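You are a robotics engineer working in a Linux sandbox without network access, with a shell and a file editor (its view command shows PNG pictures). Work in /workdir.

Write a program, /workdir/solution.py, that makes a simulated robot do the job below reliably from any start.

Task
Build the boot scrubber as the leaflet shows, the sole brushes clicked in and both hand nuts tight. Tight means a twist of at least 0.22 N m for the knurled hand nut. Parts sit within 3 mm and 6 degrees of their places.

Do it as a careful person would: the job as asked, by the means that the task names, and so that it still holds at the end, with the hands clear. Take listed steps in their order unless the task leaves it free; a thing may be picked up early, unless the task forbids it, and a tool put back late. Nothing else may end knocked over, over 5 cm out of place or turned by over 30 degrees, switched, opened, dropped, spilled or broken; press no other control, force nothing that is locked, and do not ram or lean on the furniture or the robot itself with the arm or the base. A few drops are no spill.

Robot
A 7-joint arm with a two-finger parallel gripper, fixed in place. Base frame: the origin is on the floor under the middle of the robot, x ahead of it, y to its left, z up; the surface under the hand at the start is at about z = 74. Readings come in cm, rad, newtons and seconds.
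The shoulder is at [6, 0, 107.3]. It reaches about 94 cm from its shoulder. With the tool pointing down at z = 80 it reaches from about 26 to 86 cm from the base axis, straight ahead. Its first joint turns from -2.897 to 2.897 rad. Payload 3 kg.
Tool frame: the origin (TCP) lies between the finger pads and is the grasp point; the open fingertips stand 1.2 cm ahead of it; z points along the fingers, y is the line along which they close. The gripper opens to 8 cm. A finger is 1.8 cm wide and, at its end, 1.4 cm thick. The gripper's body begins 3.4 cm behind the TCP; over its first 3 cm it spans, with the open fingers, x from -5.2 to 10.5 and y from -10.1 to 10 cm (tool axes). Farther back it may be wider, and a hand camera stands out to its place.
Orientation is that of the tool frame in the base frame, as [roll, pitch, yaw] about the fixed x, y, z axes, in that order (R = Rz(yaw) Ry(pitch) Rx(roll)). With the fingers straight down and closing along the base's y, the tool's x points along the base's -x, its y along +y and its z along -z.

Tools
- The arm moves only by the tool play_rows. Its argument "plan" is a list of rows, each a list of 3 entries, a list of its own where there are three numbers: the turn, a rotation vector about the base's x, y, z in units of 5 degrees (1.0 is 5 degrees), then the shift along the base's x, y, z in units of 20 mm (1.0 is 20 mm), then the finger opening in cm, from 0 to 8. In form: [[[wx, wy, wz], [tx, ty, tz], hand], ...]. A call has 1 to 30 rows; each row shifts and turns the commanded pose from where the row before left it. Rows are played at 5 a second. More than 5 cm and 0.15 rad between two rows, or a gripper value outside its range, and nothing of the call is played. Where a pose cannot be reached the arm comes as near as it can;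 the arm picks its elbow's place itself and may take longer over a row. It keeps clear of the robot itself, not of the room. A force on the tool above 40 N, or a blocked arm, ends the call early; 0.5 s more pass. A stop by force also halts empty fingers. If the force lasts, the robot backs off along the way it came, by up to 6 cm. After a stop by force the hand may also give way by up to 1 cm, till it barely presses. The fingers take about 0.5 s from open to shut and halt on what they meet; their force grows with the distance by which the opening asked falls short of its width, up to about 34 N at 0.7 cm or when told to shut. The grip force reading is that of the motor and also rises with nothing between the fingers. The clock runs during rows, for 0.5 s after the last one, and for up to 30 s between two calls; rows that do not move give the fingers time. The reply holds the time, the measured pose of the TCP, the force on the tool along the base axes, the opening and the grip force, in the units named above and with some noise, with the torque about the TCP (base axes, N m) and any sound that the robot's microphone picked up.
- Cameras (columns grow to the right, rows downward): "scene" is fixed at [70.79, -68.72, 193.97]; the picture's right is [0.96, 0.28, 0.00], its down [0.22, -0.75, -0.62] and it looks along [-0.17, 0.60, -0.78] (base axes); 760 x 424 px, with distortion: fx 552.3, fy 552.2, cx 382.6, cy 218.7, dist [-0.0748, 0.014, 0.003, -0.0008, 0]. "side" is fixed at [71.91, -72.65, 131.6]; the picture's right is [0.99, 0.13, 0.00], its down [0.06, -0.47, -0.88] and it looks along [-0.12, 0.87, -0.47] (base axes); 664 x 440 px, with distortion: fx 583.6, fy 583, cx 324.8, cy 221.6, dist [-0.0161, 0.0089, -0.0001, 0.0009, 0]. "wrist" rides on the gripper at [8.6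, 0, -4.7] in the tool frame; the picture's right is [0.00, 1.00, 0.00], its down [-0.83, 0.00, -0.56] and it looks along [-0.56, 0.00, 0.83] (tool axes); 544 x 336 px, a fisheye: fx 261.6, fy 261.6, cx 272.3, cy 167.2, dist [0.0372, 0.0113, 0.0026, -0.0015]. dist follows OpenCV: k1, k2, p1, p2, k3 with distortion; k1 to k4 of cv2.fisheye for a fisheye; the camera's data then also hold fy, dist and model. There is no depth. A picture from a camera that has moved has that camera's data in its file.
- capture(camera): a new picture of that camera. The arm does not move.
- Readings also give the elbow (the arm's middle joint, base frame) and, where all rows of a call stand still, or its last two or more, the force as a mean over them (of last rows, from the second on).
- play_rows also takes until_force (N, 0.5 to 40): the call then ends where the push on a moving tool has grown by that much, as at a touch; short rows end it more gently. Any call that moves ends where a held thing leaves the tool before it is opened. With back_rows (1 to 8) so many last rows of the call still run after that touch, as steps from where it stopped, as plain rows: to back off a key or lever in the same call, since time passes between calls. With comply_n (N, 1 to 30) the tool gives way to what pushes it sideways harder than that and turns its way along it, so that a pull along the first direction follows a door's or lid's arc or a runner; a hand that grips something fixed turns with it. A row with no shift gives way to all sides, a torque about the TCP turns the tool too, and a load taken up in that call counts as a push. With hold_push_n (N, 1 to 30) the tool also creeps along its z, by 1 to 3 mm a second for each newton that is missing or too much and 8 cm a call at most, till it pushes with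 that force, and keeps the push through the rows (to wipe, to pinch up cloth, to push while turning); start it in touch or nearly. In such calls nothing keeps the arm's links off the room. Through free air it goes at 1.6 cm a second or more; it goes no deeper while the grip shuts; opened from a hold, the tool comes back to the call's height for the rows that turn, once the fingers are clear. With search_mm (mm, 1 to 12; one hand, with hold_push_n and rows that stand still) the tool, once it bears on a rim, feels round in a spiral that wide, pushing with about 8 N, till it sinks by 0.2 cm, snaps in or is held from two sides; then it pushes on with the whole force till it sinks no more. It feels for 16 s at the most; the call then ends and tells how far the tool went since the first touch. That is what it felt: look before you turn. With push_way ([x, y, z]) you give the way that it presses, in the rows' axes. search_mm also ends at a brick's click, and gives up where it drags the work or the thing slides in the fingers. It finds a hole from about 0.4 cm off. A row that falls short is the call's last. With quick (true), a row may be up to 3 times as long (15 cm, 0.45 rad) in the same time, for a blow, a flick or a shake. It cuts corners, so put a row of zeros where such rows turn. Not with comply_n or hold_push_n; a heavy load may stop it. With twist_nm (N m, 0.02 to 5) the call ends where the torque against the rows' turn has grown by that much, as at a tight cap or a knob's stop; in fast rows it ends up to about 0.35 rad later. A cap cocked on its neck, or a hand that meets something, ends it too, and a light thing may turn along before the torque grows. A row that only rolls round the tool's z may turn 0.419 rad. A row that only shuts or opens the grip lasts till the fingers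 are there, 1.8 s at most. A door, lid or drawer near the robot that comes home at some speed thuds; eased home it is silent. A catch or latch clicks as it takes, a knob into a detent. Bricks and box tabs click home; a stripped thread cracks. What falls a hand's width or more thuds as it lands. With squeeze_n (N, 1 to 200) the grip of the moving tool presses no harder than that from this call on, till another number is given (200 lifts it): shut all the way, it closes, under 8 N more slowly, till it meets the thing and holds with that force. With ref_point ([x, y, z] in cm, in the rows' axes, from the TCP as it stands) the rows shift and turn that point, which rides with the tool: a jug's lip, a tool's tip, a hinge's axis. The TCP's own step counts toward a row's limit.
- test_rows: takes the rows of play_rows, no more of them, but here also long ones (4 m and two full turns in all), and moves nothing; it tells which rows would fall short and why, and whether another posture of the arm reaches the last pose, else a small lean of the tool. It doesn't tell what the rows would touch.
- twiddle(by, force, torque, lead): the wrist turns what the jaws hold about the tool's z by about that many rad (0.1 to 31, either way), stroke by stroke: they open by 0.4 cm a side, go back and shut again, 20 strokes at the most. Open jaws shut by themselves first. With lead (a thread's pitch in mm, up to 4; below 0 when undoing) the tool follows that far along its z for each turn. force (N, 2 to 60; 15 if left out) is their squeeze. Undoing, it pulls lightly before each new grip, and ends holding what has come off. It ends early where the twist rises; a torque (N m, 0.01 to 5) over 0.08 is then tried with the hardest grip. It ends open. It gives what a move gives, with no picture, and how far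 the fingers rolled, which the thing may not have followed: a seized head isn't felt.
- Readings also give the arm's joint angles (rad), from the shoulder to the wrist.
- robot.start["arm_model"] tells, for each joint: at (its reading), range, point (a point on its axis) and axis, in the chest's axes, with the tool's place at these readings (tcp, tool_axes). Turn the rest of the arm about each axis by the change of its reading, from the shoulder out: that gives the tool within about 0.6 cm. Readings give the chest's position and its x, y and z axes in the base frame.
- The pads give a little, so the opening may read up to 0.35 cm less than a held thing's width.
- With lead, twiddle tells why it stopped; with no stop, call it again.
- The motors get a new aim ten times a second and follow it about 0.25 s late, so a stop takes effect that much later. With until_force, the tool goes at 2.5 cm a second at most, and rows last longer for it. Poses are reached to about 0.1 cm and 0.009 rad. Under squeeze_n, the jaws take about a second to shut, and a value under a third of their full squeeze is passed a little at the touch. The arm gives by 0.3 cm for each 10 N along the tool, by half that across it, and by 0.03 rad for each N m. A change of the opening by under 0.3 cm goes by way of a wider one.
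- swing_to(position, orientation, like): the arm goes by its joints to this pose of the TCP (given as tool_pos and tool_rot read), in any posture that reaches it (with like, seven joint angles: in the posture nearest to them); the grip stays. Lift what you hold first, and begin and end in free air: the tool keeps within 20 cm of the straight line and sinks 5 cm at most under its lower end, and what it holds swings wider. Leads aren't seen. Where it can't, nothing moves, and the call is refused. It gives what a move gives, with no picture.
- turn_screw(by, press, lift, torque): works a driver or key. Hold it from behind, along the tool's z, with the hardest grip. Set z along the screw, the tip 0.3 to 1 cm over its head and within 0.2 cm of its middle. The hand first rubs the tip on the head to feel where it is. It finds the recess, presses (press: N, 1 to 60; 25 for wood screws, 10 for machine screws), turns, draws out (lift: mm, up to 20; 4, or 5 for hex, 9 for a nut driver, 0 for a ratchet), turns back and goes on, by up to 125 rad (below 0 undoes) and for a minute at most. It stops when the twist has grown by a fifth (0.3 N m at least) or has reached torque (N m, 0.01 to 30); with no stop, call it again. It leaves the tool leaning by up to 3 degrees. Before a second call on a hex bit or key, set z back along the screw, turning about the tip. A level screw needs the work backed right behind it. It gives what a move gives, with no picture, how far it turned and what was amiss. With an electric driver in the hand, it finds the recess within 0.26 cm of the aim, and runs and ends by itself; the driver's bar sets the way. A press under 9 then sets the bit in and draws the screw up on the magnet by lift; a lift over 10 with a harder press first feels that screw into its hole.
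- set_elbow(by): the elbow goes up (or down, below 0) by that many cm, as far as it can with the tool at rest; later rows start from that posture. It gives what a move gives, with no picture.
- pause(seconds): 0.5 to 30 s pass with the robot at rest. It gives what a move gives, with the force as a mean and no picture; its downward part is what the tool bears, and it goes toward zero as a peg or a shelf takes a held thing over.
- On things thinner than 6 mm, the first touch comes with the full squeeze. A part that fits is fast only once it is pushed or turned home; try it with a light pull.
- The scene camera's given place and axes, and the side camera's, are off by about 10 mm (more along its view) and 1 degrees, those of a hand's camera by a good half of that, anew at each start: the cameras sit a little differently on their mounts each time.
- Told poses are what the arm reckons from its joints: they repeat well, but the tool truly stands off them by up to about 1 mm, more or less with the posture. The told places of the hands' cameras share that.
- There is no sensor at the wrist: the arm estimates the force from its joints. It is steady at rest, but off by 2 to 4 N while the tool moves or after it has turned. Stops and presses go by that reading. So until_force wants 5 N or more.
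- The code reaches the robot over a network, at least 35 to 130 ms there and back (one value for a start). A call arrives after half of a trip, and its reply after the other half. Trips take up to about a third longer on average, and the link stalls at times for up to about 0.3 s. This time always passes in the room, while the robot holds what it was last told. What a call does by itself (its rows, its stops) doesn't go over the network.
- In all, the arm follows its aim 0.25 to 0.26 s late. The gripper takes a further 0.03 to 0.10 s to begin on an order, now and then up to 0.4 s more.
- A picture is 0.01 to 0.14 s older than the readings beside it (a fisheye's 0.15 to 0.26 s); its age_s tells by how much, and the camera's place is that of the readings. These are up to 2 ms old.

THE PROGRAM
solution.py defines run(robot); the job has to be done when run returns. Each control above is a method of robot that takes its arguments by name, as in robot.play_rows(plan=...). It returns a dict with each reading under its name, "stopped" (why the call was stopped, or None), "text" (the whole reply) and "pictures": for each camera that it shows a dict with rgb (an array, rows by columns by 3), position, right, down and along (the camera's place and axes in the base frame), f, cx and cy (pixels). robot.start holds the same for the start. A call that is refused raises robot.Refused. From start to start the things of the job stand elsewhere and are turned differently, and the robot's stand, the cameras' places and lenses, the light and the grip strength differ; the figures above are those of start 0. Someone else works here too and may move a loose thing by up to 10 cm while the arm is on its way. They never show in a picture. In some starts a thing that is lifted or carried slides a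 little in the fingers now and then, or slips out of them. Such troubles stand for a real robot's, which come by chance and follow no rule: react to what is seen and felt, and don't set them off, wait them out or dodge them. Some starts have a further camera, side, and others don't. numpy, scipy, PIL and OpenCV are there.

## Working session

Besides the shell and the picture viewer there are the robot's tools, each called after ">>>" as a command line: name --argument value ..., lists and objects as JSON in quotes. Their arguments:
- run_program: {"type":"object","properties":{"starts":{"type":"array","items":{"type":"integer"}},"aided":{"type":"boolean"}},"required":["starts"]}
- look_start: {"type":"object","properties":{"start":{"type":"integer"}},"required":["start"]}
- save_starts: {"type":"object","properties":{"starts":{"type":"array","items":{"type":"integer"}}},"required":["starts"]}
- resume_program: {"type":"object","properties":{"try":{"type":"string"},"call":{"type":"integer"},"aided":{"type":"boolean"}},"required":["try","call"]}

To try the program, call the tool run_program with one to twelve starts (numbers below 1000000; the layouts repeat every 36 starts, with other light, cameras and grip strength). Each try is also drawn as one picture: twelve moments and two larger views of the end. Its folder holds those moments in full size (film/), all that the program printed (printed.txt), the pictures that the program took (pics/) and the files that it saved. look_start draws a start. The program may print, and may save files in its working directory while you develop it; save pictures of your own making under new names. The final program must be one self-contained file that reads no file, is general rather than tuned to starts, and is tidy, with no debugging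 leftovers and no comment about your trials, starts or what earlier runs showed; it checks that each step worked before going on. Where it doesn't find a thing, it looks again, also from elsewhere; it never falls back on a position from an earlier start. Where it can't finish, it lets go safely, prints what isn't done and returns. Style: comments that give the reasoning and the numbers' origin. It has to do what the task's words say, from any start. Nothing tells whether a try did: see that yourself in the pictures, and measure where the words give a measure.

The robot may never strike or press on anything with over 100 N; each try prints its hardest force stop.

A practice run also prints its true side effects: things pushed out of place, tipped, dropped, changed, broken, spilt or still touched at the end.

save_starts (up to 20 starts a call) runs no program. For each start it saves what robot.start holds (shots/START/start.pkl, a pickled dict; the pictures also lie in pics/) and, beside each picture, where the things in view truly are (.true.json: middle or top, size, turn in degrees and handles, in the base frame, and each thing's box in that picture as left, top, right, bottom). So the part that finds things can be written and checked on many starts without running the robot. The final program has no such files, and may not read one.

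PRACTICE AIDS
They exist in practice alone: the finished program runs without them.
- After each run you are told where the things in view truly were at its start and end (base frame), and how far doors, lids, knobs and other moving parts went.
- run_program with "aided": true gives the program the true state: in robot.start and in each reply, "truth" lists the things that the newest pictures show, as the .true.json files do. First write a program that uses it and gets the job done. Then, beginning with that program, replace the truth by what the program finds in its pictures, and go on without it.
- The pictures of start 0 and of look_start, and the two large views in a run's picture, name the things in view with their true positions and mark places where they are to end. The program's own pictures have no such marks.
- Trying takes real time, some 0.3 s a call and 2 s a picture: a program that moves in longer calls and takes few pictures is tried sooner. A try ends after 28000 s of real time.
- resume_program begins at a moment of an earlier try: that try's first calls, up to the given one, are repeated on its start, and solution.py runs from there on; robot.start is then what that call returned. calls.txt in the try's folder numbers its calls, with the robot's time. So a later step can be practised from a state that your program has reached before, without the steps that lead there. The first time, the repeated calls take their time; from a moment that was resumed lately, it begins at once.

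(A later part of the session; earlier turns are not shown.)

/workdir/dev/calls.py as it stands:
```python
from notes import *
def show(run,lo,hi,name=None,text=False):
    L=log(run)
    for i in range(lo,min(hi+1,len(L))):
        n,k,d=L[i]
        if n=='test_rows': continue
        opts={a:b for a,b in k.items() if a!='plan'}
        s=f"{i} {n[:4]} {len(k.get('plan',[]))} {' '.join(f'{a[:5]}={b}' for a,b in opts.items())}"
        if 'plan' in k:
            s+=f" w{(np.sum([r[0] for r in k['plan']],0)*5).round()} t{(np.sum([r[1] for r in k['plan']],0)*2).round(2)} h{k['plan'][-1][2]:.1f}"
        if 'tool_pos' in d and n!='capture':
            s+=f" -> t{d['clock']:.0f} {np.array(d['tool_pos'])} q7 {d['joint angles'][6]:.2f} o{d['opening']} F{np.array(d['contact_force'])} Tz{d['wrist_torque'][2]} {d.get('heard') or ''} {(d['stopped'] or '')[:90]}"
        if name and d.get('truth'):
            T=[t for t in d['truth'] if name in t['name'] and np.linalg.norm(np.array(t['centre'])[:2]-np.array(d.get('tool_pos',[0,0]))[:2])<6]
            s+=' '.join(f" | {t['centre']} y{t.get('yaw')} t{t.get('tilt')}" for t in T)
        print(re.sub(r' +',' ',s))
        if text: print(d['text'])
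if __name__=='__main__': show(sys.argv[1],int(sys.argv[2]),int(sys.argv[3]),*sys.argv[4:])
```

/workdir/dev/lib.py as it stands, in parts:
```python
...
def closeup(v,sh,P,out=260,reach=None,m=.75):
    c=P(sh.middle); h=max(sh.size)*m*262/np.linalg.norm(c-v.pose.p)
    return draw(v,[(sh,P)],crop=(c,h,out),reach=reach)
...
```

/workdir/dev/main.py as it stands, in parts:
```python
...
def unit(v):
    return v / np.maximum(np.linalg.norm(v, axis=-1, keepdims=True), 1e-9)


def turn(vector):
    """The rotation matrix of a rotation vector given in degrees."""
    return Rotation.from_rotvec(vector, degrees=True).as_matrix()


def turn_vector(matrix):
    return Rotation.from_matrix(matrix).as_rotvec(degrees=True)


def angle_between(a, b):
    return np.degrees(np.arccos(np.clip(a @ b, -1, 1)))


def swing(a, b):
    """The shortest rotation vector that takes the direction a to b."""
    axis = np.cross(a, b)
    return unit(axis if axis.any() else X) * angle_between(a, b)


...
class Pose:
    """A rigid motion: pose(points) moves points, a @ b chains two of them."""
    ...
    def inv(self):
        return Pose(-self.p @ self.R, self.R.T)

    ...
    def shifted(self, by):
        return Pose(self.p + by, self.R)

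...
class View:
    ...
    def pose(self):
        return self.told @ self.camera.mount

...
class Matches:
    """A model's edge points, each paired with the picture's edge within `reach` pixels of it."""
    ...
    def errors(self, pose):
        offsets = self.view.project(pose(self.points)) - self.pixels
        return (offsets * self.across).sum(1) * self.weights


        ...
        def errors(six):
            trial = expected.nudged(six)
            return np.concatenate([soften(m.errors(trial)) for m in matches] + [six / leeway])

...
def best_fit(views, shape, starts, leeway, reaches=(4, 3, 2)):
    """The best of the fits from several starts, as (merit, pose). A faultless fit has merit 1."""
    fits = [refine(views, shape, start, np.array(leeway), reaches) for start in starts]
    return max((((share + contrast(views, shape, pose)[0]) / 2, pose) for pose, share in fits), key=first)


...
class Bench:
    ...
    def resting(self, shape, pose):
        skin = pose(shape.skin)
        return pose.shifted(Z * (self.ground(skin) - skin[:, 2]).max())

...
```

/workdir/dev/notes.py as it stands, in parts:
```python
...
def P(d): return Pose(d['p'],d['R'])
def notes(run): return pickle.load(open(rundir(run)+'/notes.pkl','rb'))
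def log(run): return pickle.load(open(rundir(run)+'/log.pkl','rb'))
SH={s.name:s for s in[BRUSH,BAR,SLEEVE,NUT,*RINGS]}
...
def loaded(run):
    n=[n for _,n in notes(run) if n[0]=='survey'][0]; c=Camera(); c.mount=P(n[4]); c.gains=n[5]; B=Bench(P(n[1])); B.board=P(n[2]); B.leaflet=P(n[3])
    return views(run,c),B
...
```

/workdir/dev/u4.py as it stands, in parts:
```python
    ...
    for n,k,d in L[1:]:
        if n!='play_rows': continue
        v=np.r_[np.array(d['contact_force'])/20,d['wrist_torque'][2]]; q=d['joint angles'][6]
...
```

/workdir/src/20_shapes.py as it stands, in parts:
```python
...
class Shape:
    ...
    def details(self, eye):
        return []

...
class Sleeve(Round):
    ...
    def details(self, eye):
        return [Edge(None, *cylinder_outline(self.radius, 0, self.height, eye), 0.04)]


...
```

```bash
cd /workdir; tail -22 runs/009_start15/printed.txt | cut -c1-210; echo; tail -26 runs/010_start15/printed.txt | cut -c1-210
```

```text
     q [0.339, 0.218, 0.023, 2.393, -0.009, 0.529, -2.512] [5.236, -1.222]
clock: 179.8 | tool_pos: [53.0, 17.83, 86.72] | tool_rot: [-3.14, 0.0, -0.859] | contact_force: [-0.5, 0.2, 0.4] | wrist_torque: [0.1, -0.11, 0.07] | opening: 4.99 | grasp_force: 0.0
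     q [0.407, 0.218, -0.042, 2.393, 0.019, 0.529, -1.934] [4.712, -1.745]
clock: 180.9 | tool_pos: [53.0, 17.82, 86.72] | tool_rot: [-3.14, 0.0, -0.857] | contact_force: [-0.3, -0.1, 0.6] | mean force: [-0.33, 0.02, 0.51] | wrist_torque: [0.15, -0.08, 0.07] | opening: 4.99 | grasp_fo
clock: 182.3 | tool_pos: [53.03, 17.84, 86.72] | tool_rot: [-3.138, 0.0, -0.855] | contact_force: [-0.4, 0.3, 1.2] | mean force: [-0.29, 0.21, 1.09] | wrist_torque: [0.04, -0.16, 0.08] | opening: 3.72 | grasp_f
clock: 183.1 | tool_pos: [53.03, 17.84, 86.72] | tool_rot: [-3.138, 0.0, -0.901] | contact_force: [-0.2, -0.5, 0.4] | wrist_torque: [0.15, -0.1, 0.13] | opening: 3.72 | grasp_force: 26.1
clock: 183.8 | tool_pos: [53.03, 17.84, 86.72] | tool_rot: [-3.138, 0.0, -0.955] | contact_force: [0.5, -0.2, -0.3] | wrist_torque: [0.11, 0.02, 0.16] | opening: 3.72 | grasp_force: 25.7
clock: 184.6 | tool_pos: [53.03, 17.84, 86.71] | tool_rot: [-3.138, 0.0, -1.005] | contact_force: [0.2, -0.3, 0.0] | wrist_torque: [0.12, -0.03, 0.08] | opening: 3.72 | grasp_force: 25.8
clock: 185.4 | tool_pos: [53.03, 17.84, 86.71] | tool_rot: [-3.138, 0.0, -1.049] | contact_force: [0.0, 0.0, 0.5] | wrist_torque: [0.13, 0.05, 0.08] | opening: 3.72 | grasp_force: 25.8
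clock: 186.2 | tool_pos: [53.02, 17.84, 86.71] | tool_rot: [-3.138, 0.0, -1.1] | contact_force: [0.2, -0.6, -1.1] | wrist_torque: [0.12, 0.06, 0.2] | opening: 3.72 | grasp_force: 26.0
clock: 186.9 | tool_pos: [53.02, 17.84, 86.71] | tool_rot: [-3.138, 0.0, -1.155] | contact_force: [0.1, -0.1, -0.3] | wrist_torque: [0.08, 0.0, 0.22] | opening: 3.72 | grasp_force: 26.3
clock: 187.7 | tool_pos: [53.02, 17.84, 86.71] | tool_rot: [-3.138, 0.0, -1.203] | contact_force: [0.1, -0.7, -0.6] | wrist_torque: [0.09, -0.04, 0.13] | opening: 3.72 | grasp_force: 25.9
clock: 188.5 | tool_pos: [53.02, 17.84, 86.71] | tool_rot: [-3.138, 0.0, -1.257] | contact_force: [0.0, -0.1, -0.6] | wrist_torque: [0.05, 0.06, 0.19] | opening: 3.72 | grasp_force: 25.9
clock: 189.2 | tool_pos: [53.02, 17.84, 86.71] | tool_rot: [-3.138, 0.0, -1.302] | contact_force: [-0.9, -0.4, -0.8] | wrist_torque: [0.13, -0.02, 0.05] | opening: 3.72 | grasp_force: 26.3
clock: 190.0 | tool_pos: [53.01, 17.84, 86.71] | tool_rot: [-3.138, 0.0, -1.353] | contact_force: [-1.2, 0.1, -0.5] | wrist_torque: [-0.01, 0.0, 0.12] | opening: 3.72 | grasp_force: 26.5
clock: 190.8 | tool_pos: [53.01, 17.84, 86.71] | tool_rot: [-3.138, -0.001, -1.402] | contact_force: [-0.6, -0.8, -0.9] | wrist_torque: [0.05, -0.02, 0.14] | opening: 3.72 | grasp_force: 26.0
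clock: 191.6 | tool_pos: [53.01, 17.84, 86.71] | tool_rot: [-3.138, 0.0, -1.45] | contact_force: [-0.5, -1.0, -0.6] | wrist_torque: [0.0, -0.01, 0.13] | opening: 3.72 | grasp_force: 25.8
clock: 192.3 | tool_pos: [53.01, 17.84, 86.7] | tool_rot: [-3.138, 0.0, -1.499] | contact_force: [0.1, 0.2, -0.8] | wrist_torque: [-0.14, 0.03, 0.11] | opening: 3.72 | grasp_force: 26.0
clock: 193.1 | tool_pos: [53.01, 17.84, 86.7] | tool_rot: [-3.138, 0.0, -1.553] | contact_force: [0.6, -0.4, -1.0] | wrist_torque: [-0.08, -0.01, 0.08] | opening: 3.72 | grasp_force: 26.4
clock: 194.1 | tool_pos: [53.01, 17.84, 86.7] | tool_rot: [-3.138, 0.0, -1.604] | contact_force: [1.8, -1.2, -1.9] | wrist_torque: [-0.09, 0.12, 0.16] | opening: 3.72 | grasp_force: 25.7
clock: 194.8 | tool_pos: [53.0, 17.84, 86.7] | tool_rot: [-3.138, 0.0, -1.646] | contact_force: [1.9, -1.7, -2.2] | wrist_torque: [0.03, 0.03, 0.13] | opening: 3.72 | grasp_force: 25.7
clock: 196.0 | tool_pos: [53.0, 17.84, 86.7] | tool_rot: [-3.138, 0.0, -1.656] | contact_force: [1.7, -1.4, -2.5] | mean force: [1.94, -1.54, -2.32] | wrist_torque: [0.03, -0.03, 0.1] | opening: 5.02 | grasp_fo

clock: 182.4 | tool_pos: [53.03, 17.87, 86.68] | tool_rot: [3.138, 0.0, -0.97] | contact_force: [-5.1, 4.5, 8.2] | wrist_torque: [-0.14, -0.83, 0.58] | opening: 3.62 | grasp_force: 25.8
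clock: 183.3 | tool_pos: [53.03, 17.87, 86.68] | tool_rot: [3.138, 0.0, -1.133] | contact_force: [-4.9, 2.5, 8.3] | wrist_torque: [-0.02, -0.7, 0.62] | opening: 3.62 | grasp_force: 26.1
clock: 184.3 | tool_pos: [53.03, 17.87, 86.68] | tool_rot: [3.138, -0.002, -1.288] | contact_force: [-4.1, 3.4, 7.0] | wrist_torque: [0.11, -0.82, 0.52] | opening: 3.62 | grasp_force: 25.6
clock: 185.3 | tool_pos: [53.03, 17.87, 86.68] | tool_rot: [3.14, -0.002, -1.449] | contact_force: [-4.9, 2.5, 7.6] | wrist_torque: [0.14, -0.78, 0.69] | opening: 3.62 | grasp_force: 26.0
clock: 186.4 | tool_pos: [53.03, 17.87, 86.68] | tool_rot: [3.14, -0.002, -1.602] | contact_force: [-0.7, 3.0, 5.3] | wrist_torque: [-0.07, -0.48, 0.74] | opening: 3.62 | grasp_force: 26.9
clock: 187.4 | tool_pos: [53.03, 17.87, 86.68] | tool_rot: [-3.141, -0.002, -1.753] | contact_force: [-3.3, 0.5, 4.9] | wrist_torque: [-0.06, -0.62, 0.83] | opening: 3.62 | grasp_force: 26.2
clock: 188.3 | tool_pos: [53.03, 17.88, 86.68] | tool_rot: [3.14, -0.002, -1.91] | contact_force: [-2.8, 1.5, 5.1] | wrist_torque: [0.08, -0.45, 1.14] | opening: 3.65 | grasp_force: 26.3
clock: 189.3 | tool_pos: [53.03, 17.87, 86.69] | tool_rot: [-3.141, 0.0, -2.082] | contact_force: [-1.8, 1.3, 4.4] | wrist_torque: [0.13, -0.49, 0.67] | opening: 3.72 | grasp_force: 26.2
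clock: 190.3 | tool_pos: [53.03, 17.89, 86.7] | tool_rot: [-3.141, 0.0, -2.246] | contact_force: [0.4, -0.2, 4.9] | wrist_torque: [-0.17, -0.51, 0.33] | opening: 3.72 | grasp_force: 26.1
clock: 191.3 | tool_pos: [53.06, 17.9, 86.7] | tool_rot: [-3.14, 0.002, -2.398] | contact_force: [1.1, 1.8, 2.9] | wrist_torque: [-0.27, -0.62, 0.46] | opening: 3.62 | grasp_force: 25.7
clock: 192.2 | tool_pos: [53.03, 17.87, 86.7] | tool_rot: [3.14, -0.004, -2.56] | contact_force: [-0.4, 0.7, 2.8] | wrist_torque: [-0.22, -0.53, 0.6] | opening: 3.72 | grasp_force: 26.3
clock: 193.2 | tool_pos: [53.02, 17.86, 86.7] | tool_rot: [-3.142, -0.002, -2.726] | contact_force: [-0.9, 0.3, 1.7] | wrist_torque: [0.07, -0.3, 0.33] | opening: 3.72 | grasp_force: 25.9
clock: 194.2 | tool_pos: [53.05, 17.87, 86.7] | tool_rot: [-3.141, -0.001, -2.889] | contact_force: [0.0, 0.3, 1.1] | wrist_torque: [-0.01, -0.2, 0.25] | opening: 3.62 | grasp_force: 26.5
clock: 195.2 | tool_pos: [52.96, 17.87, 86.7] | tool_rot: [-3.142, -0.002, -3.033] | contact_force: [2.3, -2.2, 1.1] | wrist_torque: [0.07, -0.02, 0.57] | opening: 3.7 | grasp_force: 26.3
clock: 196.1 | tool_pos: [52.96, 17.88, 86.7] | tool_rot: [-3.14, -0.002, 3.079] | contact_force: [-2.8, -1.5, -0.7] | wrist_torque: [-0.09, -0.04, 0.34] | opening: 3.72 | grasp_force: 25.3
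clock: 197.1 | tool_pos: [52.99, 17.88, 86.71] | tool_rot: [3.142, -0.002, 2.916] | contact_force: [-0.2, -1.6, -0.9] | wrist_torque: [-0.11, -0.08, 0.09] | opening: 3.67 | grasp_force: 26.0
clock: 198.1 | tool_pos: [53.0, 17.88, 86.71] | tool_rot: [-3.142, -0.002, 2.772] | contact_force: [0.9, -2.8, -2.3] | wrist_torque: [0.01, 0.03, 0.33] | opening: 3.65 | grasp_force: 26.5
clock: 199.0 | tool_pos: [52.98, 17.89, 86.71] | tool_rot: [3.142, 0.0, 2.602] | contact_force: [2.3, -0.5, -1.6] | wrist_torque: [-0.3, 0.39, 0.32] | opening: 3.72 | grasp_force: 26.5
clock: 200.0 | tool_pos: [52.97, 17.91, 86.72] | tool_rot: [3.141, 0.0, 2.436] | contact_force: [2.3, -3.7, -3.0] | wrist_torque: [0.44, 0.24, 0.12] | opening: 3.7 | grasp_force: 25.9
clock: 201.0 | tool_pos: [53.01, 17.88, 86.7] | tool_rot: [3.14, 0.001, 2.29] | contact_force: [5.2, -2.5, -4.4] | wrist_torque: [-0.07, 0.72, 0.49] | opening: 3.62 | grasp_force: 25.5
clock: 201.9 | tool_pos: [52.95, 17.96, 86.7] | tool_rot: [-3.141, 0.002, 2.124] | contact_force: [4.4, -1.2, -5.0] | wrist_torque: [0.01, 0.11, 0.02] | opening: 3.72 | grasp_force: 26.0
clock: 202.9 | tool_pos: [52.99, 17.89, 86.72] | tool_rot: [-3.141, 0.002, 1.958] | contact_force: [3.4, -3.0, -5.3] | wrist_torque: [0.05, 0.21, 0.13] | opening: 3.72 | grasp_force: 25.5
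clock: 203.9 | tool_pos: [52.99, 17.9, 86.73] | tool_rot: [-3.142, 0.0, 1.8] | contact_force: [1.0, -4.3, -3.4] | wrist_torque: [0.11, 0.29, -0.16] | opening: 3.62 | grasp_force: 25.9
clock: 204.9 | tool_pos: [53.0, 17.88, 86.73] | tool_rot: [3.14, 0.002, 1.644] | contact_force: [2.6, -5.1, -4.4] | wrist_torque: [0.21, 0.49, 0.18] | opening: 3.7 | grasp_force: 26.1
clock: 205.8 | tool_pos: [53.01, 17.89, 86.73] | tool_rot: [3.14, 0.001, 1.484] | contact_force: [3.6, -3.6, -5.8] | wrist_torque: [0.13, 0.61, 0.05] | opening: 3.72 | grasp_force: 26.0
clock: 207.1 | tool_pos: [53.01, 17.89, 86.73] | tool_rot: [3.14, 0.002, 1.471] | contact_force: [3.1, -3.4, -6.5] | mean force: [3.22, -3.48, -6.14] | wrist_torque: [0.12, 0.58, -0.3] | opening: 5.02 | grasp_f
```

```bash
cd /workdir/dev && cat > u5.py <<'E'
from notes import *
import collections
msgs=collections.Counter()
for run in sys.argv[1:]:
    L=log(run); T=lambda d:Pose(d['tool_pos'],Rotation.from_euler('xyz',d['tool_rot']).as_matrix()); aim=T(L[0][2]); E=[]
    for i,(n,k,d) in enumerate(L[:270]):
        if n!='play_rows': continue
        ps=[aim]
        for w,t,h in k['plan']: ps.append(Pose(ps[-1].p+2*np.array(t),turn(5*np.array(w,float))@ps[-1].R))
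        m=T(d); aim=ps[-1]
        if d['stopped']:
            if "row's line" in d['stopped']:
                r=int(re.search(r'row (\d+)',d['stopped'])[1]); u=unit(ps[r].p-ps[r-1].p); aim=ps[r].shifted(u*(u@(m.p-ps[r].p)))
            else: aim=m
        E.append(np.r_[i,m.p-aim.p,turn_vector(m.R@aim.R.T)])
    E=np.array(E); print(run,'mean',E[:,1:].mean(0),'sd',E[:,1:].std(0),'max',abs(E[:,1:]).max(0)); print(' last',E[-15:,1:].mean(0))
    for n,k,d in L:
        if d.get('stopped'): msgs[re.sub(r'[\d.]+','N',d['stopped'])]+=1
print(msgs)
E
python3 u5.py 013_start3 013_start15 013_start12 013_start27 013_start9 013_start23
```

```text
013_start3 mean [ 0.08  0.36 -0.02  0.06  0.05 -0.08] sd [0.08 0.09 0.05 0.16 0.17 0.17] max [0.29 0.55 0.15 0.52 0.49 0.43]
 last [ 0.02  0.48  0.04  0.23  0.13 -0.  ]
013_start15 mean [-0.06 -0.03  0.01 -0.07 -0.05  0.08] sd [0.06 0.09 0.09 0.17 0.19 0.15] max [0.2  0.26 0.24 0.59 0.58 0.36]
 last [-0.04 -0.13  0.04 -0.25 -0.25  0.16]
013_start12 mean [-0.04 -0.13 -0.01  0.01 -0.03 -0.  ] sd [0.06 0.1  0.06 0.15 0.13 0.16] max [0.2  0.29 0.35 0.47 0.42 0.57]
 last [-0.01 -0.15 -0.04  0.07 -0.1   0.09]
013_start27 mean [-0.    0.02 -0.01 -0.03 -0.13  0.04] sd [0.09 0.09 0.04 0.18 0.21 0.15] max [0.22 0.24 0.14 0.65 0.75 0.44]
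 last [ 0.07  0.   -0.03 -0.22 -0.32 -0.05]
013_start9 mean [ 0.15 -0.09  0.07  0.   -0.01  0.04] sd [0.05 0.05 0.12 0.14 0.16 0.16] max [0.24 0.18 0.31 0.27 0.43 0.42]
 last [ 0.18 -0.08  0.01 -0.01  0.    0.09]
013_start23 mean [ 0.14 -0.14  0.02 -0.01  0.08  0.01] sd [0.07 0.05 0.14 0.14 0.18 0.12] max [0.33 0.29 0.7  0.3  0.48 0.25]
 last [ 0.23 -0.21  0.11  0.04  0.03 -0.03]
Counter({"stopped in row N: the force on the tool changed by as much as was asked; the commanded pose now lies on the row's line, as far along as the tool got": 74, 'stopped in row N: the torque grew by the amount asked; the commanded pose is now the measured one': 53, 'stopped in row N: the force on the tool passed its limit at N N (the readings are from after the stop); the commanded pose is now the measured one': 6})
```

```bash
cd /workdir/dev && sed -i 's/^    for n,k,d in L:/    if len(sys.argv)==2: print(" ".join(f"{int(e[0])}:{e[1]:.2f},{e[2]:.2f}" for e in E[:60]))\n    for n,k,d in L:/' u5.py; python3 u5.py 013_start3 | sed -n 3p;  python3 u5.py 013_start9 | sed -n 3p
```

```text
3:0.01,0.10 6:0.02,0.13 9:0.05,0.11 12:0.14,0.13 15:0.07,0.15 18:0.12,0.10 21:0.14,0.19 24:0.22,0.22 27:0.17,0.18 30:0.17,0.24 33:0.23,0.26 35:0.19,0.23 36:0.19,0.23 37:0.18,0.25 39:0.23,0.25 41:0.20,0.23 42:0.25,0.26 43:0.21,0.22 44:0.25,0.25 45:0.19,0.26 47:0.24,0.23 49:0.17,0.21 50:0.19,0.28 51:0.18,0.28 52:0.29,0.26 53:0.18,0.25 54:0.14,0.25 55:0.20,0.29 56:0.19,0.30 57:0.16,0.25 58:0.16,0.27 61:0.24,0.28 63:0.22,0.31 64:0.17,0.26 65:0.18,0.35 67:0.11,0.35 69:0.17,0.35 70:0.10,0.33 71:0.19,0.34 72:0.24,0.34 73:0.16,0.37 74:0.12,0.39 75:0.17,0.39 76:0.24,0.40 77:0.12,0.38 78:0.09,0.40 81:0.09,0.38 83:0.11,0.31 84:0.14,0.32 85:0.08,0.36 87:0.05,0.34 89:0.09,0.37 90:0.11,0.39 91:0.12,0.41 92:0.15,0.40 93:0.14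,0.39 94:0.06,0.38 95:0.08,0.40 96:0.14,0.43 97:0.12,0.42
3:-0.01,-0.01 6:0.05,0.04 9:0.10,-0.00 12:0.08,-0.03 15:0.18,-0.03 18:0.05,-0.02 21:0.06,0.00 24:0.06,-0.11 27:0.07,-0.07 30:0.12,0.01 33:0.10,-0.04 35:0.18,-0.05 36:0.17,-0.04 37:0.07,-0.04 39:0.08,-0.15 41:0.14,-0.11 42:0.10,-0.08 43:0.11,-0.13 44:0.16,-0.17 45:0.16,-0.17 46:0.16,-0.18 47:0.19,-0.14 48:0.19,-0.08 49:0.17,-0.12 50:0.17,-0.16 53:0.24,-0.14 55:0.17,-0.04 56:0.17,-0.05 57:0.15,-0.07 59:0.13,-0.12 61:0.13,-0.09 62:0.20,-0.14 63:0.18,-0.14 64:0.12,-0.08 65:0.16,-0.15 66:0.21,-0.11 67:0.12,-0.11 68:0.21,-0.15 71:0.20,-0.13 73:0.18,-0.05 74:0.16,-0.05 75:0.15,-0.10 77:0.14,-0.12 79:0.17,-0.05 80:0.23,-0.10 81:0.19,-0.07 82:0.17,-0.10 83:0.17,-0.10 84:0.24,-0.11 85:0.15,-0.03 86:0.19,-0.10 87:0.19,-0.09 88:0.13,-0.12 91:0.20,-0.07 92:0.16,-0.12 94:0.18,-0.06 95:0.21,-0.08 96:0.15,0.01 98:0.20,-0.11
```

```bash
cd /workdir/dev && for dec in 2 3; do sed "s/2\*np.array(t)/2*np.round(t,$dec)/" u5.py > u5b.py; python3 u5b.py 013_start3 013_start9 013_start23 013_start12 | grep mean; done; sed -n 3,6p ../runs/013_start3/calls.txt | cut -c1-300
```

```text
013_start3 mean [-0.2   0.45 -0.01  0.06  0.05 -0.08] sd [0.22 0.13 0.08 0.16 0.17 0.17] max [0.5  0.63 0.25 0.52 0.49 0.43]
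013_start9 mean [ 0.49 -0.21  0.11  0.   -0.01  0.04] sd [0.17 0.11 0.1  0.14 0.16 0.16] max [0.69 0.55 0.34 0.27 0.43 0.42]
013_start23 mean [ 0.07  0.01  0.03 -0.01  0.08  0.01] sd [0.11 0.12 0.16 0.14 0.18 0.12] max [0.32 0.28 0.7  0.3  0.48 0.25]
013_start12 mean [-0.02  0.01 -0.05  0.01 -0.03 -0.  ] sd [0.17 0.09 0.12 0.15 0.13 0.16] max [0.42 0.25 0.39 0.47 0.42 0.57]
013_start3 mean [ 0.03  0.36 -0.02  0.06  0.05 -0.08] sd [0.08 0.07 0.05 0.16 0.17 0.17] max [0.25 0.51 0.14 0.52 0.49 0.43]
013_start9 mean [ 0.15 -0.05  0.07  0.   -0.01  0.04] sd [0.05 0.05 0.13 0.14 0.16 0.16] max [0.24 0.14 0.31 0.27 0.43 0.42]
013_start23 mean [ 0.15 -0.11  0.02 -0.01  0.08  0.01] sd [0.07 0.05 0.14 0.14 0.18 0.12] max [0.36 0.24 0.7  0.3  0.48 0.25]
013_start12 mean [-0.06 -0.15 -0.    0.01 -0.03 -0.  ] sd [0.06 0.12 0.06 0.15 0.13 0.16] max [0.18 0.33 0.34 0.47 0.42 0.57]
3 4.0 s play_rows
4 4.0 s capture
5 4.4 s test_rows
6 9.5 s play_rows
```

```bash
cd /workdir/dev && python3 notes.py 013_start3 plate,held,lower,press 38 60; python3 calls.py 013_start3 41 58 brush | cut -c1-200; for r in 3 9 12 15 23 27; do python3 notes.py 013_start$r lower | grep 'r 0.25' | cut -d' ' -f4- | tr '\n' ';'; echo; done; python3 - <<'E'
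from notes import *
L=log('013_start3'); print({t['name']:t['size'] for t in L[0][2]['truth']})
E
```

```text
41 plate 0.61 [-0.02 0.05 -0.02][ 0. 0. -0.2]
41 held brush 0.64 [ 0.27 0.01 -0.12][-0.1 -2. 0. ]
45 lower 0.25 True [0.03 0.02 0.55] [ 3.1 -1.9 2.1]
49 plate 0.64 [-0.03 -0.02 -0.02][ 0. -0. 0.]
49 held brush 0.65 [ 0.03 -0.02 -0.01][-0. -0.1 0.1]
53 lower 0.25 True [ 0.12 -0.02 0.29] [-2. -0.4 2. ]
57 press ['snap'] [0.01 0.02 0.16] [-0.5 2.4 1.3]
41 play 9 w[ 2. -0. -0.] t[ -0.01 0.17 -13.39] h0.0 -> t59 [ 56.47 -21.03 79.13] q7 1.42 o2.94 F[ 0.3 0.3 -3.2] Tz-0.35 | [56.5, -21.1, 78.9] y89.0 t2
42 play 2 w[-0. 0. 0.] t[0.03 0.02 0.02] h0.0 -> t60 [ 56.55 -20.98 79.12] q7 1.42 o2.94 F[ 0.6 -0.9 -0.7] Tz-0.4 | [56.6, -21.0, 78.8] y90.0 t2
43 play 2 w[-0. 0. -0.] t[-0.05 -0.03 0.03] h0.0 -> t60 [ 56.46 -21.04 79.22] q7 1.42 o2.94 F[ 0.4 -0.7 -3. ] Tz-0.39 | [56.5, -21.1, 78.9] y90.0 t2
44 play 4 until=6 w[-0. -0. 0.] t[ 0.04 0.03 -1.42] h0.0 -> t62 [ 56.53 -20.99 78.1 ] q7 1.43 o2.94 F[ 3.1 -1.9 2.1] Tz0.02 stopped in row 4: the force on the tool changed by as much as was asked; the
45 play 9 w[-0. -0. -0.] t[ 0. 0. 12.83] h0.0 -> t64 [ 56.47 -20.98 90.93] q7 1.28 o2.94 F[ 0.7 0.1 -0.2] Tz-0.15 | [56.5, -21.1, 90.6] y90.0 t2
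47 play 3 w[ 0. -0. 0.] t[ 0.03 -0.03 1.72] h0.0 -> t66 [ 56.55 -21.04 92.7 ] q7 1.25 o2.94 F[0.3 0.4 1.2] Tz-0.06 | [56.5, -21.1, 92.4] y90.0 t2
48 capt 0 camer=wrist
49 play 9 w[ 0. 0. -0.] t[ -0.06 0.1 -13.56] h0.0 -> t68 [ 56.42 -20.96 79.03] q7 1.42 o2.94 F[ 1.8 -0.8 0.1] Tz0.11 | [56.4, -21.0, 78.8] y90.0 t2
50 play 2 w[ 0. 0. -0.] t[0.07 0.02 0.11] h0.0 -> t69 [ 56.52 -20.87 79.15] q7 1.42 o2.94 F[-1.4 0. 0.4] Tz0.01 | [56.6, -20.9, 78.9] y90.0 t2
51 play 2 w[ 0. 0. -0.] t[-0.03 -0.07 -0.01] h0.0 -> t70 [ 56.48 -20.95 79.15] q7 1.42 o2.94 F[ 1.6 -0.4 -0.8] Tz0.04 | [56.5, -21.0, 78.9] y90.0 t2
52 play 4 until=6 w[ 0. 0. -0.] t[ 0.01 0.01 -1.36] h0.0 -> t72 [ 56.61 -20.96 77.83] q7 1.42 o2.94 F[-2. -0.4 2. ] Tz0.13 stopped in row 4: the force on the tool changed by as much as was asked; the 
53 play 2 w[0 0 0] t[0 0 0] h3.6 -> t73 [ 56.5 -20.97 77.93] q7 1.42 o3.62 F[-0.4 1.8 2.1] Tz0.04 | [56.6, -21.0, 77.4] y90.0 t0
54 play 3 w[-0. -0. -0.] t[0. 0. 4.] h3.6 -> t74 [ 56.46 -20.97 81.87] q7 1.38 o3.62 F[-1.6 -0.3 1.2] Tz-0.11 | [56.6, -21.0, 77.4] y90.0 t0
55 play 3 w[-2. -0. -0.] t[ 0.03 -0.19 -0.37] h1.0 -> t76 [ 56.55 -21.12 81.52] q7 1.43 o1.03 F[ 0.3 -2.4 1.9] Tz-0.01 | [56.6, -21.0, 77.4] y90.0 t0
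56 play 8 until=14 w[-0. -0. 0.] t[-0.06 -0.04 -1.82] h1.0 -> t78 [ 56.5 -21.14 80.46] q7 1.44 o1.03 F[-0.5 2.4 1.3] Tz0.04 snap stopped in row 8: the force on the tool changed by as much as was asked
57 play 2 w[ 0. -0. 0.] t[-0.01 -0.02 1.04] h1.0 -> t79 [ 56.46 -21.21 81.47] q7 1.42 o1.03 F[ 0.6 3.6 -0.2] Tz-0.1 | [56.6, -21.0, 77.3] y90.0 t0
58 play 6 w[0. 0. 0.] t[0. 0. 8.44] h1.0 -> t80 [ 56.46 -21.19 89.91] q7 1.31 o1.03 F[ 2. 3.1 -1.6] Tz-0.05 | [56.6, -21.0, 77.3] y90.0 t0
True [0.03 0.02 0.55] [ 3.1 -1.9 2.1];True [ 0.12 -0.02 0.29] [-2. -0.4 2. ];False [0.04 0. 0.25] [ 3.5 -0.5 1.4];False [ 0.03 -0.01 0.31] [1.1 1.8 4.9];False [ 0.01 -0.05 0.28] [-0.5 -0.3 -1.1];True [-0. -0.1 3.3] [-2.4 -0.2 0.1];True [-0. -0.04 1.74] [-1.8 -0.3 2.1];False [0.1 0.05 0.22] [1.6 1.3 0. ];
False [ 0.05 -0.04 0.29] [0.1 0.8 0.4];False [ 0.07 -0.05 0.34] [-0.4 -1.4 0.1];False [-0.02 -0.03 0.23] [ 0.4 -0.6 -1.8];
False [0.06 0.01 0.34] [ 0.1 -1.4 2.5];False [-0. -0. 0.26] [-0.1 1.1 0.3];False [ 0.01 -0.02 0.28] [ 1.6 -0.4 1.4];True [0.06 0. 0.31] [ 1.5 0.3 -0.4];True [0. 0. 2.1] [-4.3 -1. 1.8];True [-0.12 0.06 0.73] [-3.6 3.2 -2.7];
False [ 0.02 -0.06 0.28] [ 0.3 -1.8 0.4];False [ 0.01 -0.07 0.23] [ 0.2 0.1 -0.7];False [-0.05 -0.02 0.31] [ 0.1 -1.1 0.7];False [ 0.02 -0. 0.34] [1. 0.4 0.3];False [-0.02 0.04 0.36] [-1.6 -0.4 1.4];True [-0. -0.1 2.1] [-0.1 -1.5 0.5];
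False [0. 0.07 0.32] [1.8 0. 4.2];False [0.06 0.02 0.3 ] [1.9 1.6 2.6];False [0.09 0.04 0.47] [-0.5 -2.1 4.3];
False [ 0.07 -0.07 0.25] [ 2.9 -1.7 -0.4];False [ 0.02 -0. 0.32] [ 1.2 -2. 0.7];True [-0.05 0.01 0.46] [-0.8 1. -0.2];True [0.01 0.01 0.46] [-0.6 1.4 1.4];
{'spacer sleeve': [2.6, 2.5, 2.0], 'bristle ring': [5.8, 5.8, 2.4], 'mud bar': [13.0, 0.6, 4.5], 'sole brush': [9.8, 3.0, 3.8], 'knurled hand nut': [3.8, 3.8, 2.1], 'boot scrubber plate': [24.0, 27.0, 11.4]}
```

```bash
cd /workdir/dev && cat > u6.py <<'E'
from notes import *
import collections
res=collections.defaultdict(list); ims=[]
for run in sys.argv[1:]:
    V,B=loaded(run); 
    for i,n in notes(run):
        if n[0]=='held': vh=[v for v in V if v.i<i][-1]
        if n[0]=='check':
            v=[v for v in V if v.i<i][-1]; sh=SH[n[1]]; seat=P(n[2])
            lee=(0.1,0.1,0.5,.1,.1,.1)
            m,p=best_fit([v],sh,[seat],lee,(6,4,2)); m0,p0=best_fit([vh],sh,[seat],lee,(6,4,2))
            res[n[1]].append((m,m0,*(seat.inv@p).p))
            if run==sys.argv[1]: ims.append(closeup(v,sh,seat,220,3,m=1))
for k,r in res.items():
    r=np.array(r); print(k,'pos',np.sort(r[:,0]),'neg',np.sort(r[:,1])[-3:],'mean',r[:,2:].mean(0),'max',abs(r[:,2:]).max(0))
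cv2.imwrite('/workdir/view/a.png',np.vstack([np.hstack(ims[:6]),np.hstack(ims[6:12])]))
E
python3 u6.py 013_start3 013_start15 013_start12 013_start27 013_start9 013_start23
```

```text
sole brush pos [0.31 0.35 0.35 0.36 0.39 0.39 0.39 0.4  0.41 0.41 0.42 0.43 0.45 0.45 0.49 0.49 0.5  0.51 0.51 0.52 0.52 0.54] neg [0.02 0.03 0.2 ] mean [-0.01  0.04  0.07] max [0.18 0.13 0.53]
spacer sleeve pos [0.73 0.73 0.75 0.76 0.76 0.77 0.77 0.79] neg [0.15 0.17 0.22] mean [-0.02 -0.03  0.02] max [0.14 0.1  0.16]
red ring pos [0.74 0.75 0.76 0.77 0.77 0.78 0.8  0.83] neg [0.06 0.07 0.07] mean [0.03 0.01 0.2 ] max [0.27 0.24 0.3 ]
blue ring pos [0.71 0.73 0.74 0.75 0.78 0.79 0.8 ] neg [0.08 0.08 0.09] mean [0.02 0.02 0.21] max [0.3  0.21 0.37]
yellow ring pos [0.67 0.68 0.74 0.76 0.79 0.89] neg [0.04 0.06 0.12] mean [0.07 0.01 0.29] max [0.34 0.24 0.49]
```

View /workdir/view/a.png

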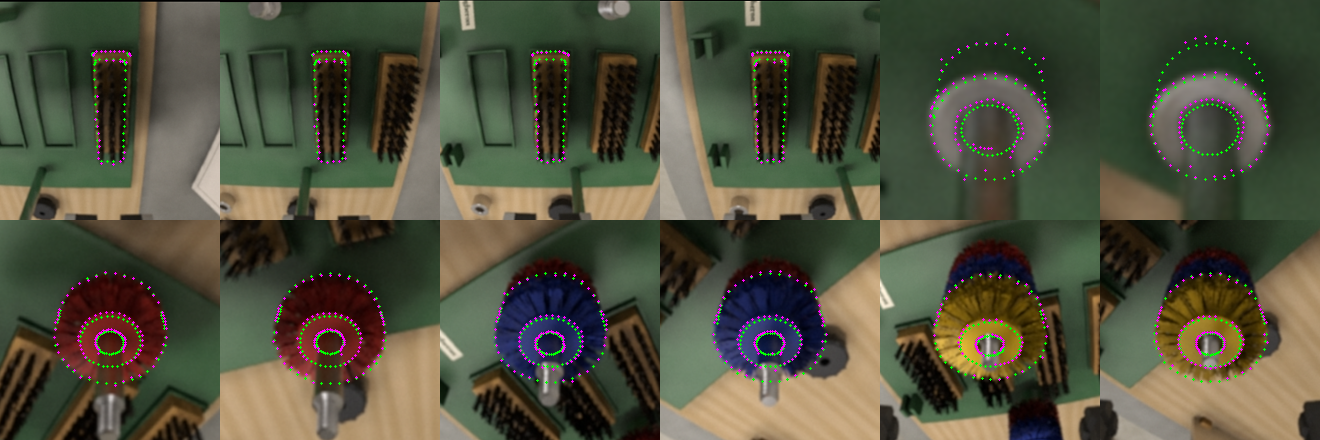

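```bash
cd /workdir/dev && cat > u7.py <<'E'
from notes import *
import collections
res=collections.defaultdict(list)
class One(Shape):
    def __init__(s,sh,k): s.sh,s.k=sh,k
    def edges(s,eye): return [(s.sh.edges(eye)+s.sh.details(eye))[s.k]]
def meas(v,sh,pose,tag):
    e=pose.inv(v.pose.p)
    for k in range(len(sh.edges(e)+sh.details(e))):
        m=Matches(v,One(sh,k),pose,6)
        if len(m.points)>8: res[tag,sh.name,k].append(-np.mean(m.errors(pose)/m.weights)*np.linalg.norm(e-sh.height*Z)/262)
for run in sys.argv[1:]:
    V,B=loaded(run); 
    for i,n in notes(run):
        if n[0]=='check': meas([v for v in V if v.i<i][-1],SH[n[1]],P(n[2]),'check')
        if n[0]=='grip' and angle_between(P(n[3]).axis,Z)<2:
            p=P(n[3]); meas([v for v in V if v.i<i][-1],SH[n[1]],B.resting(SH[n[1]],Pose(p.p,turn(swing(p.axis,Z))@p.R)),'close')
for k,r in sorted(res.items()): print(k,'%.3f +- %.3f'%(np.median(r),np.std(r)),end='; ')
E
python3 u7.py 013_start3 013_start15 013_start12 013_start27 013_start9 013_start23 | sed "s/[(')]//g"
```

```text
check, blue ring, 0 0.003 +- 0.008; check, blue ring, 1 0.106 +- 0.020; check, blue ring, 2 0.085 +- 0.030; check, red ring, 0 -0.031 +- 0.017; check, red ring, 1 0.106 +- 0.010; check, red ring, 2 0.081 +- 0.031; check, sole brush, 0 -0.073 +- 0.046; check, sole brush, 1 0.009 +- 0.058; check, spacer sleeve, 0 0.000 +- 0.020; check, spacer sleeve, 1 0.092 +- 0.023; check, spacer sleeve, 2 -0.008 +- 0.035; check, yellow ring, 0 -0.032 +- 0.031; check, yellow ring, 1 0.088 +- 0.005; check, yellow ring, 2 0.042 +- 0.016; close, blue ring, 0 -0.053 +- 0.015; close, blue ring, 1 0.074 +- 0.010; close, blue ring, 2 -0.031 +- 0.023; close, hand nut, 0 0.029 +- 0.014; close, hand nut, 1 0.145 +- 0.000; close, hand nut, 2 -0.009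 +- 0.012; close, red ring, 0 -0.046 +- 0.012; close, red ring, 1 0.073 +- 0.019; close, red ring, 2 -0.037 +- 0.022; close, sole brush, 0 -0.022 +- 0.024; close, sole brush, 1 0.025 +- 0.022; close, spacer sleeve, 0 0.008 +- 0.012; close, spacer sleeve, 1 0.006 +- 0.018; close, spacer sleeve, 2 -0.008 +- 0.024; close, yellow ring, 0 -0.047 +- 0.007; close, yellow ring, 1 0.076 +- 0.008; close, yellow ring, 2 -0.037 +- 0.011; 
```

```bash
cd /workdir/dev && python3 notes.py 013_start9 grip,close,held 80 200; python3 calls.py 013_start9 88 110 brush | cut -c1-200;  python3 - <<'E'
from notes import *
L=log('013_start9'); print(len(L)); print(L[-1][2]['text'][:400])
E
python3 notes.py 013_start23 grip,close,held,stock 85 200; python3 calls.py 013_start23 92 104 brush | cut -c1-200
```

```text
94 close brush 0.73 [-0.05 0.03 -0. ][-0. 0. 2.7]
94 grip brush 5.5 tilt 4 lean 45 [93. 4.1 76.7]
100 held brush 0.43 [0.51 0.04 0.2 ][ -0. -17.9 -0. ]
88 play 6 w[0. 0. 0.] t[0. 0. 8.38] h1.0 -> t122 [53.8 24.33 89.93] q7 -1.84 o1.01 F[-1.3 -0.4 1.6] Tz-0.16 | [53.9, 24.2, 77.3] y135.0 t0 | [57.9, 28.2, 77.3] y-45.0 t0
89 capt 0 camer=wrist
91 play 30 w[ 68. 19. -198.] t[ 27.57 -17.68 0.07] h4.6 -> t129 [81.44 6.69 90.07] q7 0.63 o4.6 F[ 3.1 -2.2 0. ] Tz-0.32 
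92 play 14 w[ 37. 22. -50.] t[ 8.55 -5.49 -9.46] h4.6 -> t132 [89.95 1.15 80.52] q7 1.56 o4.6 F[ 4. -3.1 -0.9] Tz-0.24 
93 capt 0 camer=wrist
94 play 12 until=8 w[ 1. -0. 1.] t[ 3.01 2.96 -3.84] h4.6 -> t136 [92.98 4.17 76.74] q7 1.79 o4.6 F[-0.6 0.2 -0.4] Tz0.09 | [95.1, 6.0, 75.9] y-136.0 t0
95 play 2 w[0 0 0] t[0 0 0] h0.0 -> t137 [93.01 4.15 76.74] q7 1.80 o2.9 F[-0.7 -0.5 2.1] Tz0.08 | [95.1, 6.1, 75.9] y-138.0 t0
96 play 4 w[-0. 0. -0.] t[0. 0. 5.] h0.0 -> t138 [92.95 4.24 81.64] q7 1.74 o2.9 F[ 0.5 1.5 -1.4] Tz-0.08 | [95.0, 6.2, 80.8] y-138.0 t0
98 play 21 w[ 1. 10. 93.] t[-40.97 13.98 11.3 ] h0.0 -> t143 [52.03 18.1 92.96] q7 0.58 o2.9 F[-2.2 1.4 -0.3] Tz0.26 | [50.0, 20.1, 92.0] y-45.0 t4
99 capt 0 camer=wrist
100
taken
96 close brush 0.66 [-0.11 -0.18 -0. ][-0. 0. 0.6]
96 grip brush 8.9 tilt 0 lean 26 [88.5 26.4 76.9]
106 stock sole brush 0.74[90. 27.] 0.18[86. 6.] 0.07[76. 30.] 0.06[77. 32.]
106 stock spacer sleeve 0.95[77. 34.] 0.22[73. 33.] 0.40[92. 28.] 0.26[88. 32.]
114 stock sole brush 0.77[90. 27.] 0.05[77. 31.] 0.07[70. 18.] 0.15[86. 29.]
92 capt 0 camer=wrist
94 play 15 w[ 15. -22. -20.] t[35.65 -9.26 -7.58] h4.6 -> t141 [86.04 25.27 82.38] q7 1.15 o4.62 F[ 2.6 -1.3 2. ] Tz0.18 | [88.3, 26.7, 75.9] y-66.0 t0
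95 capt 0 camer=wrist
96 play 13 until=8 w[ 0. -0. 0.] t[ 2.42 1.1 -5.45] h4.6 -> t147 [88.47 26.38 76.97] q7 1.26 o4.62 F[-0.3 0.1 -0.9] Tz-0.14 | [88.4, 26.7, 75.9] y-66.0 t0
97 play 2 w[0 0 0] t[0 0 0] h0.0 -> t149 [88.58 26.53 77.63] q7 1.26 o2.55 F[-0.4 -0.1 9.4] Tz-0.21 | [89.2, 27.0, 76.3] y-66.0 t27
98 play 2 w[0 0 0] t[0 0 0] h3.1 -> t150 [88.56 26.54 77.62] q7 1.25 o3.15 F[-0.3 0. 1.1] Tz-0.15 | [89.3, 27.1, 76.3] y-66.0 t23
99 play 9 w[-0. 0. 0.] t[ 0. 0. 13.32] h3.1 -> t153 [88.47 26.47 90.23] q7 1.24 o3.15 F[-0.5 0.7 -0.9] Tz-0.16 | [90.1, 27.4, 75.9] y-66.0 t0
101 play 8 w[-28. 11. 29.] t[-9.5 6.1 0.58] h8.0 -> t155 [79.02 32.51 90.89] q7 0.96 o8.01 F[-1.9 1.7 -1.5] Tz-0.1 
102 capt 0 camer=wrist
104 play 16 w[ 5. 1. 100.] t[ 5.26 -16.47 -0.08] h8.0 -> t160 [84.33 15.99 90.71] q7 -1.12 o8.01 F[-8.7 4.6 -1.8] Tz-0.66 
```

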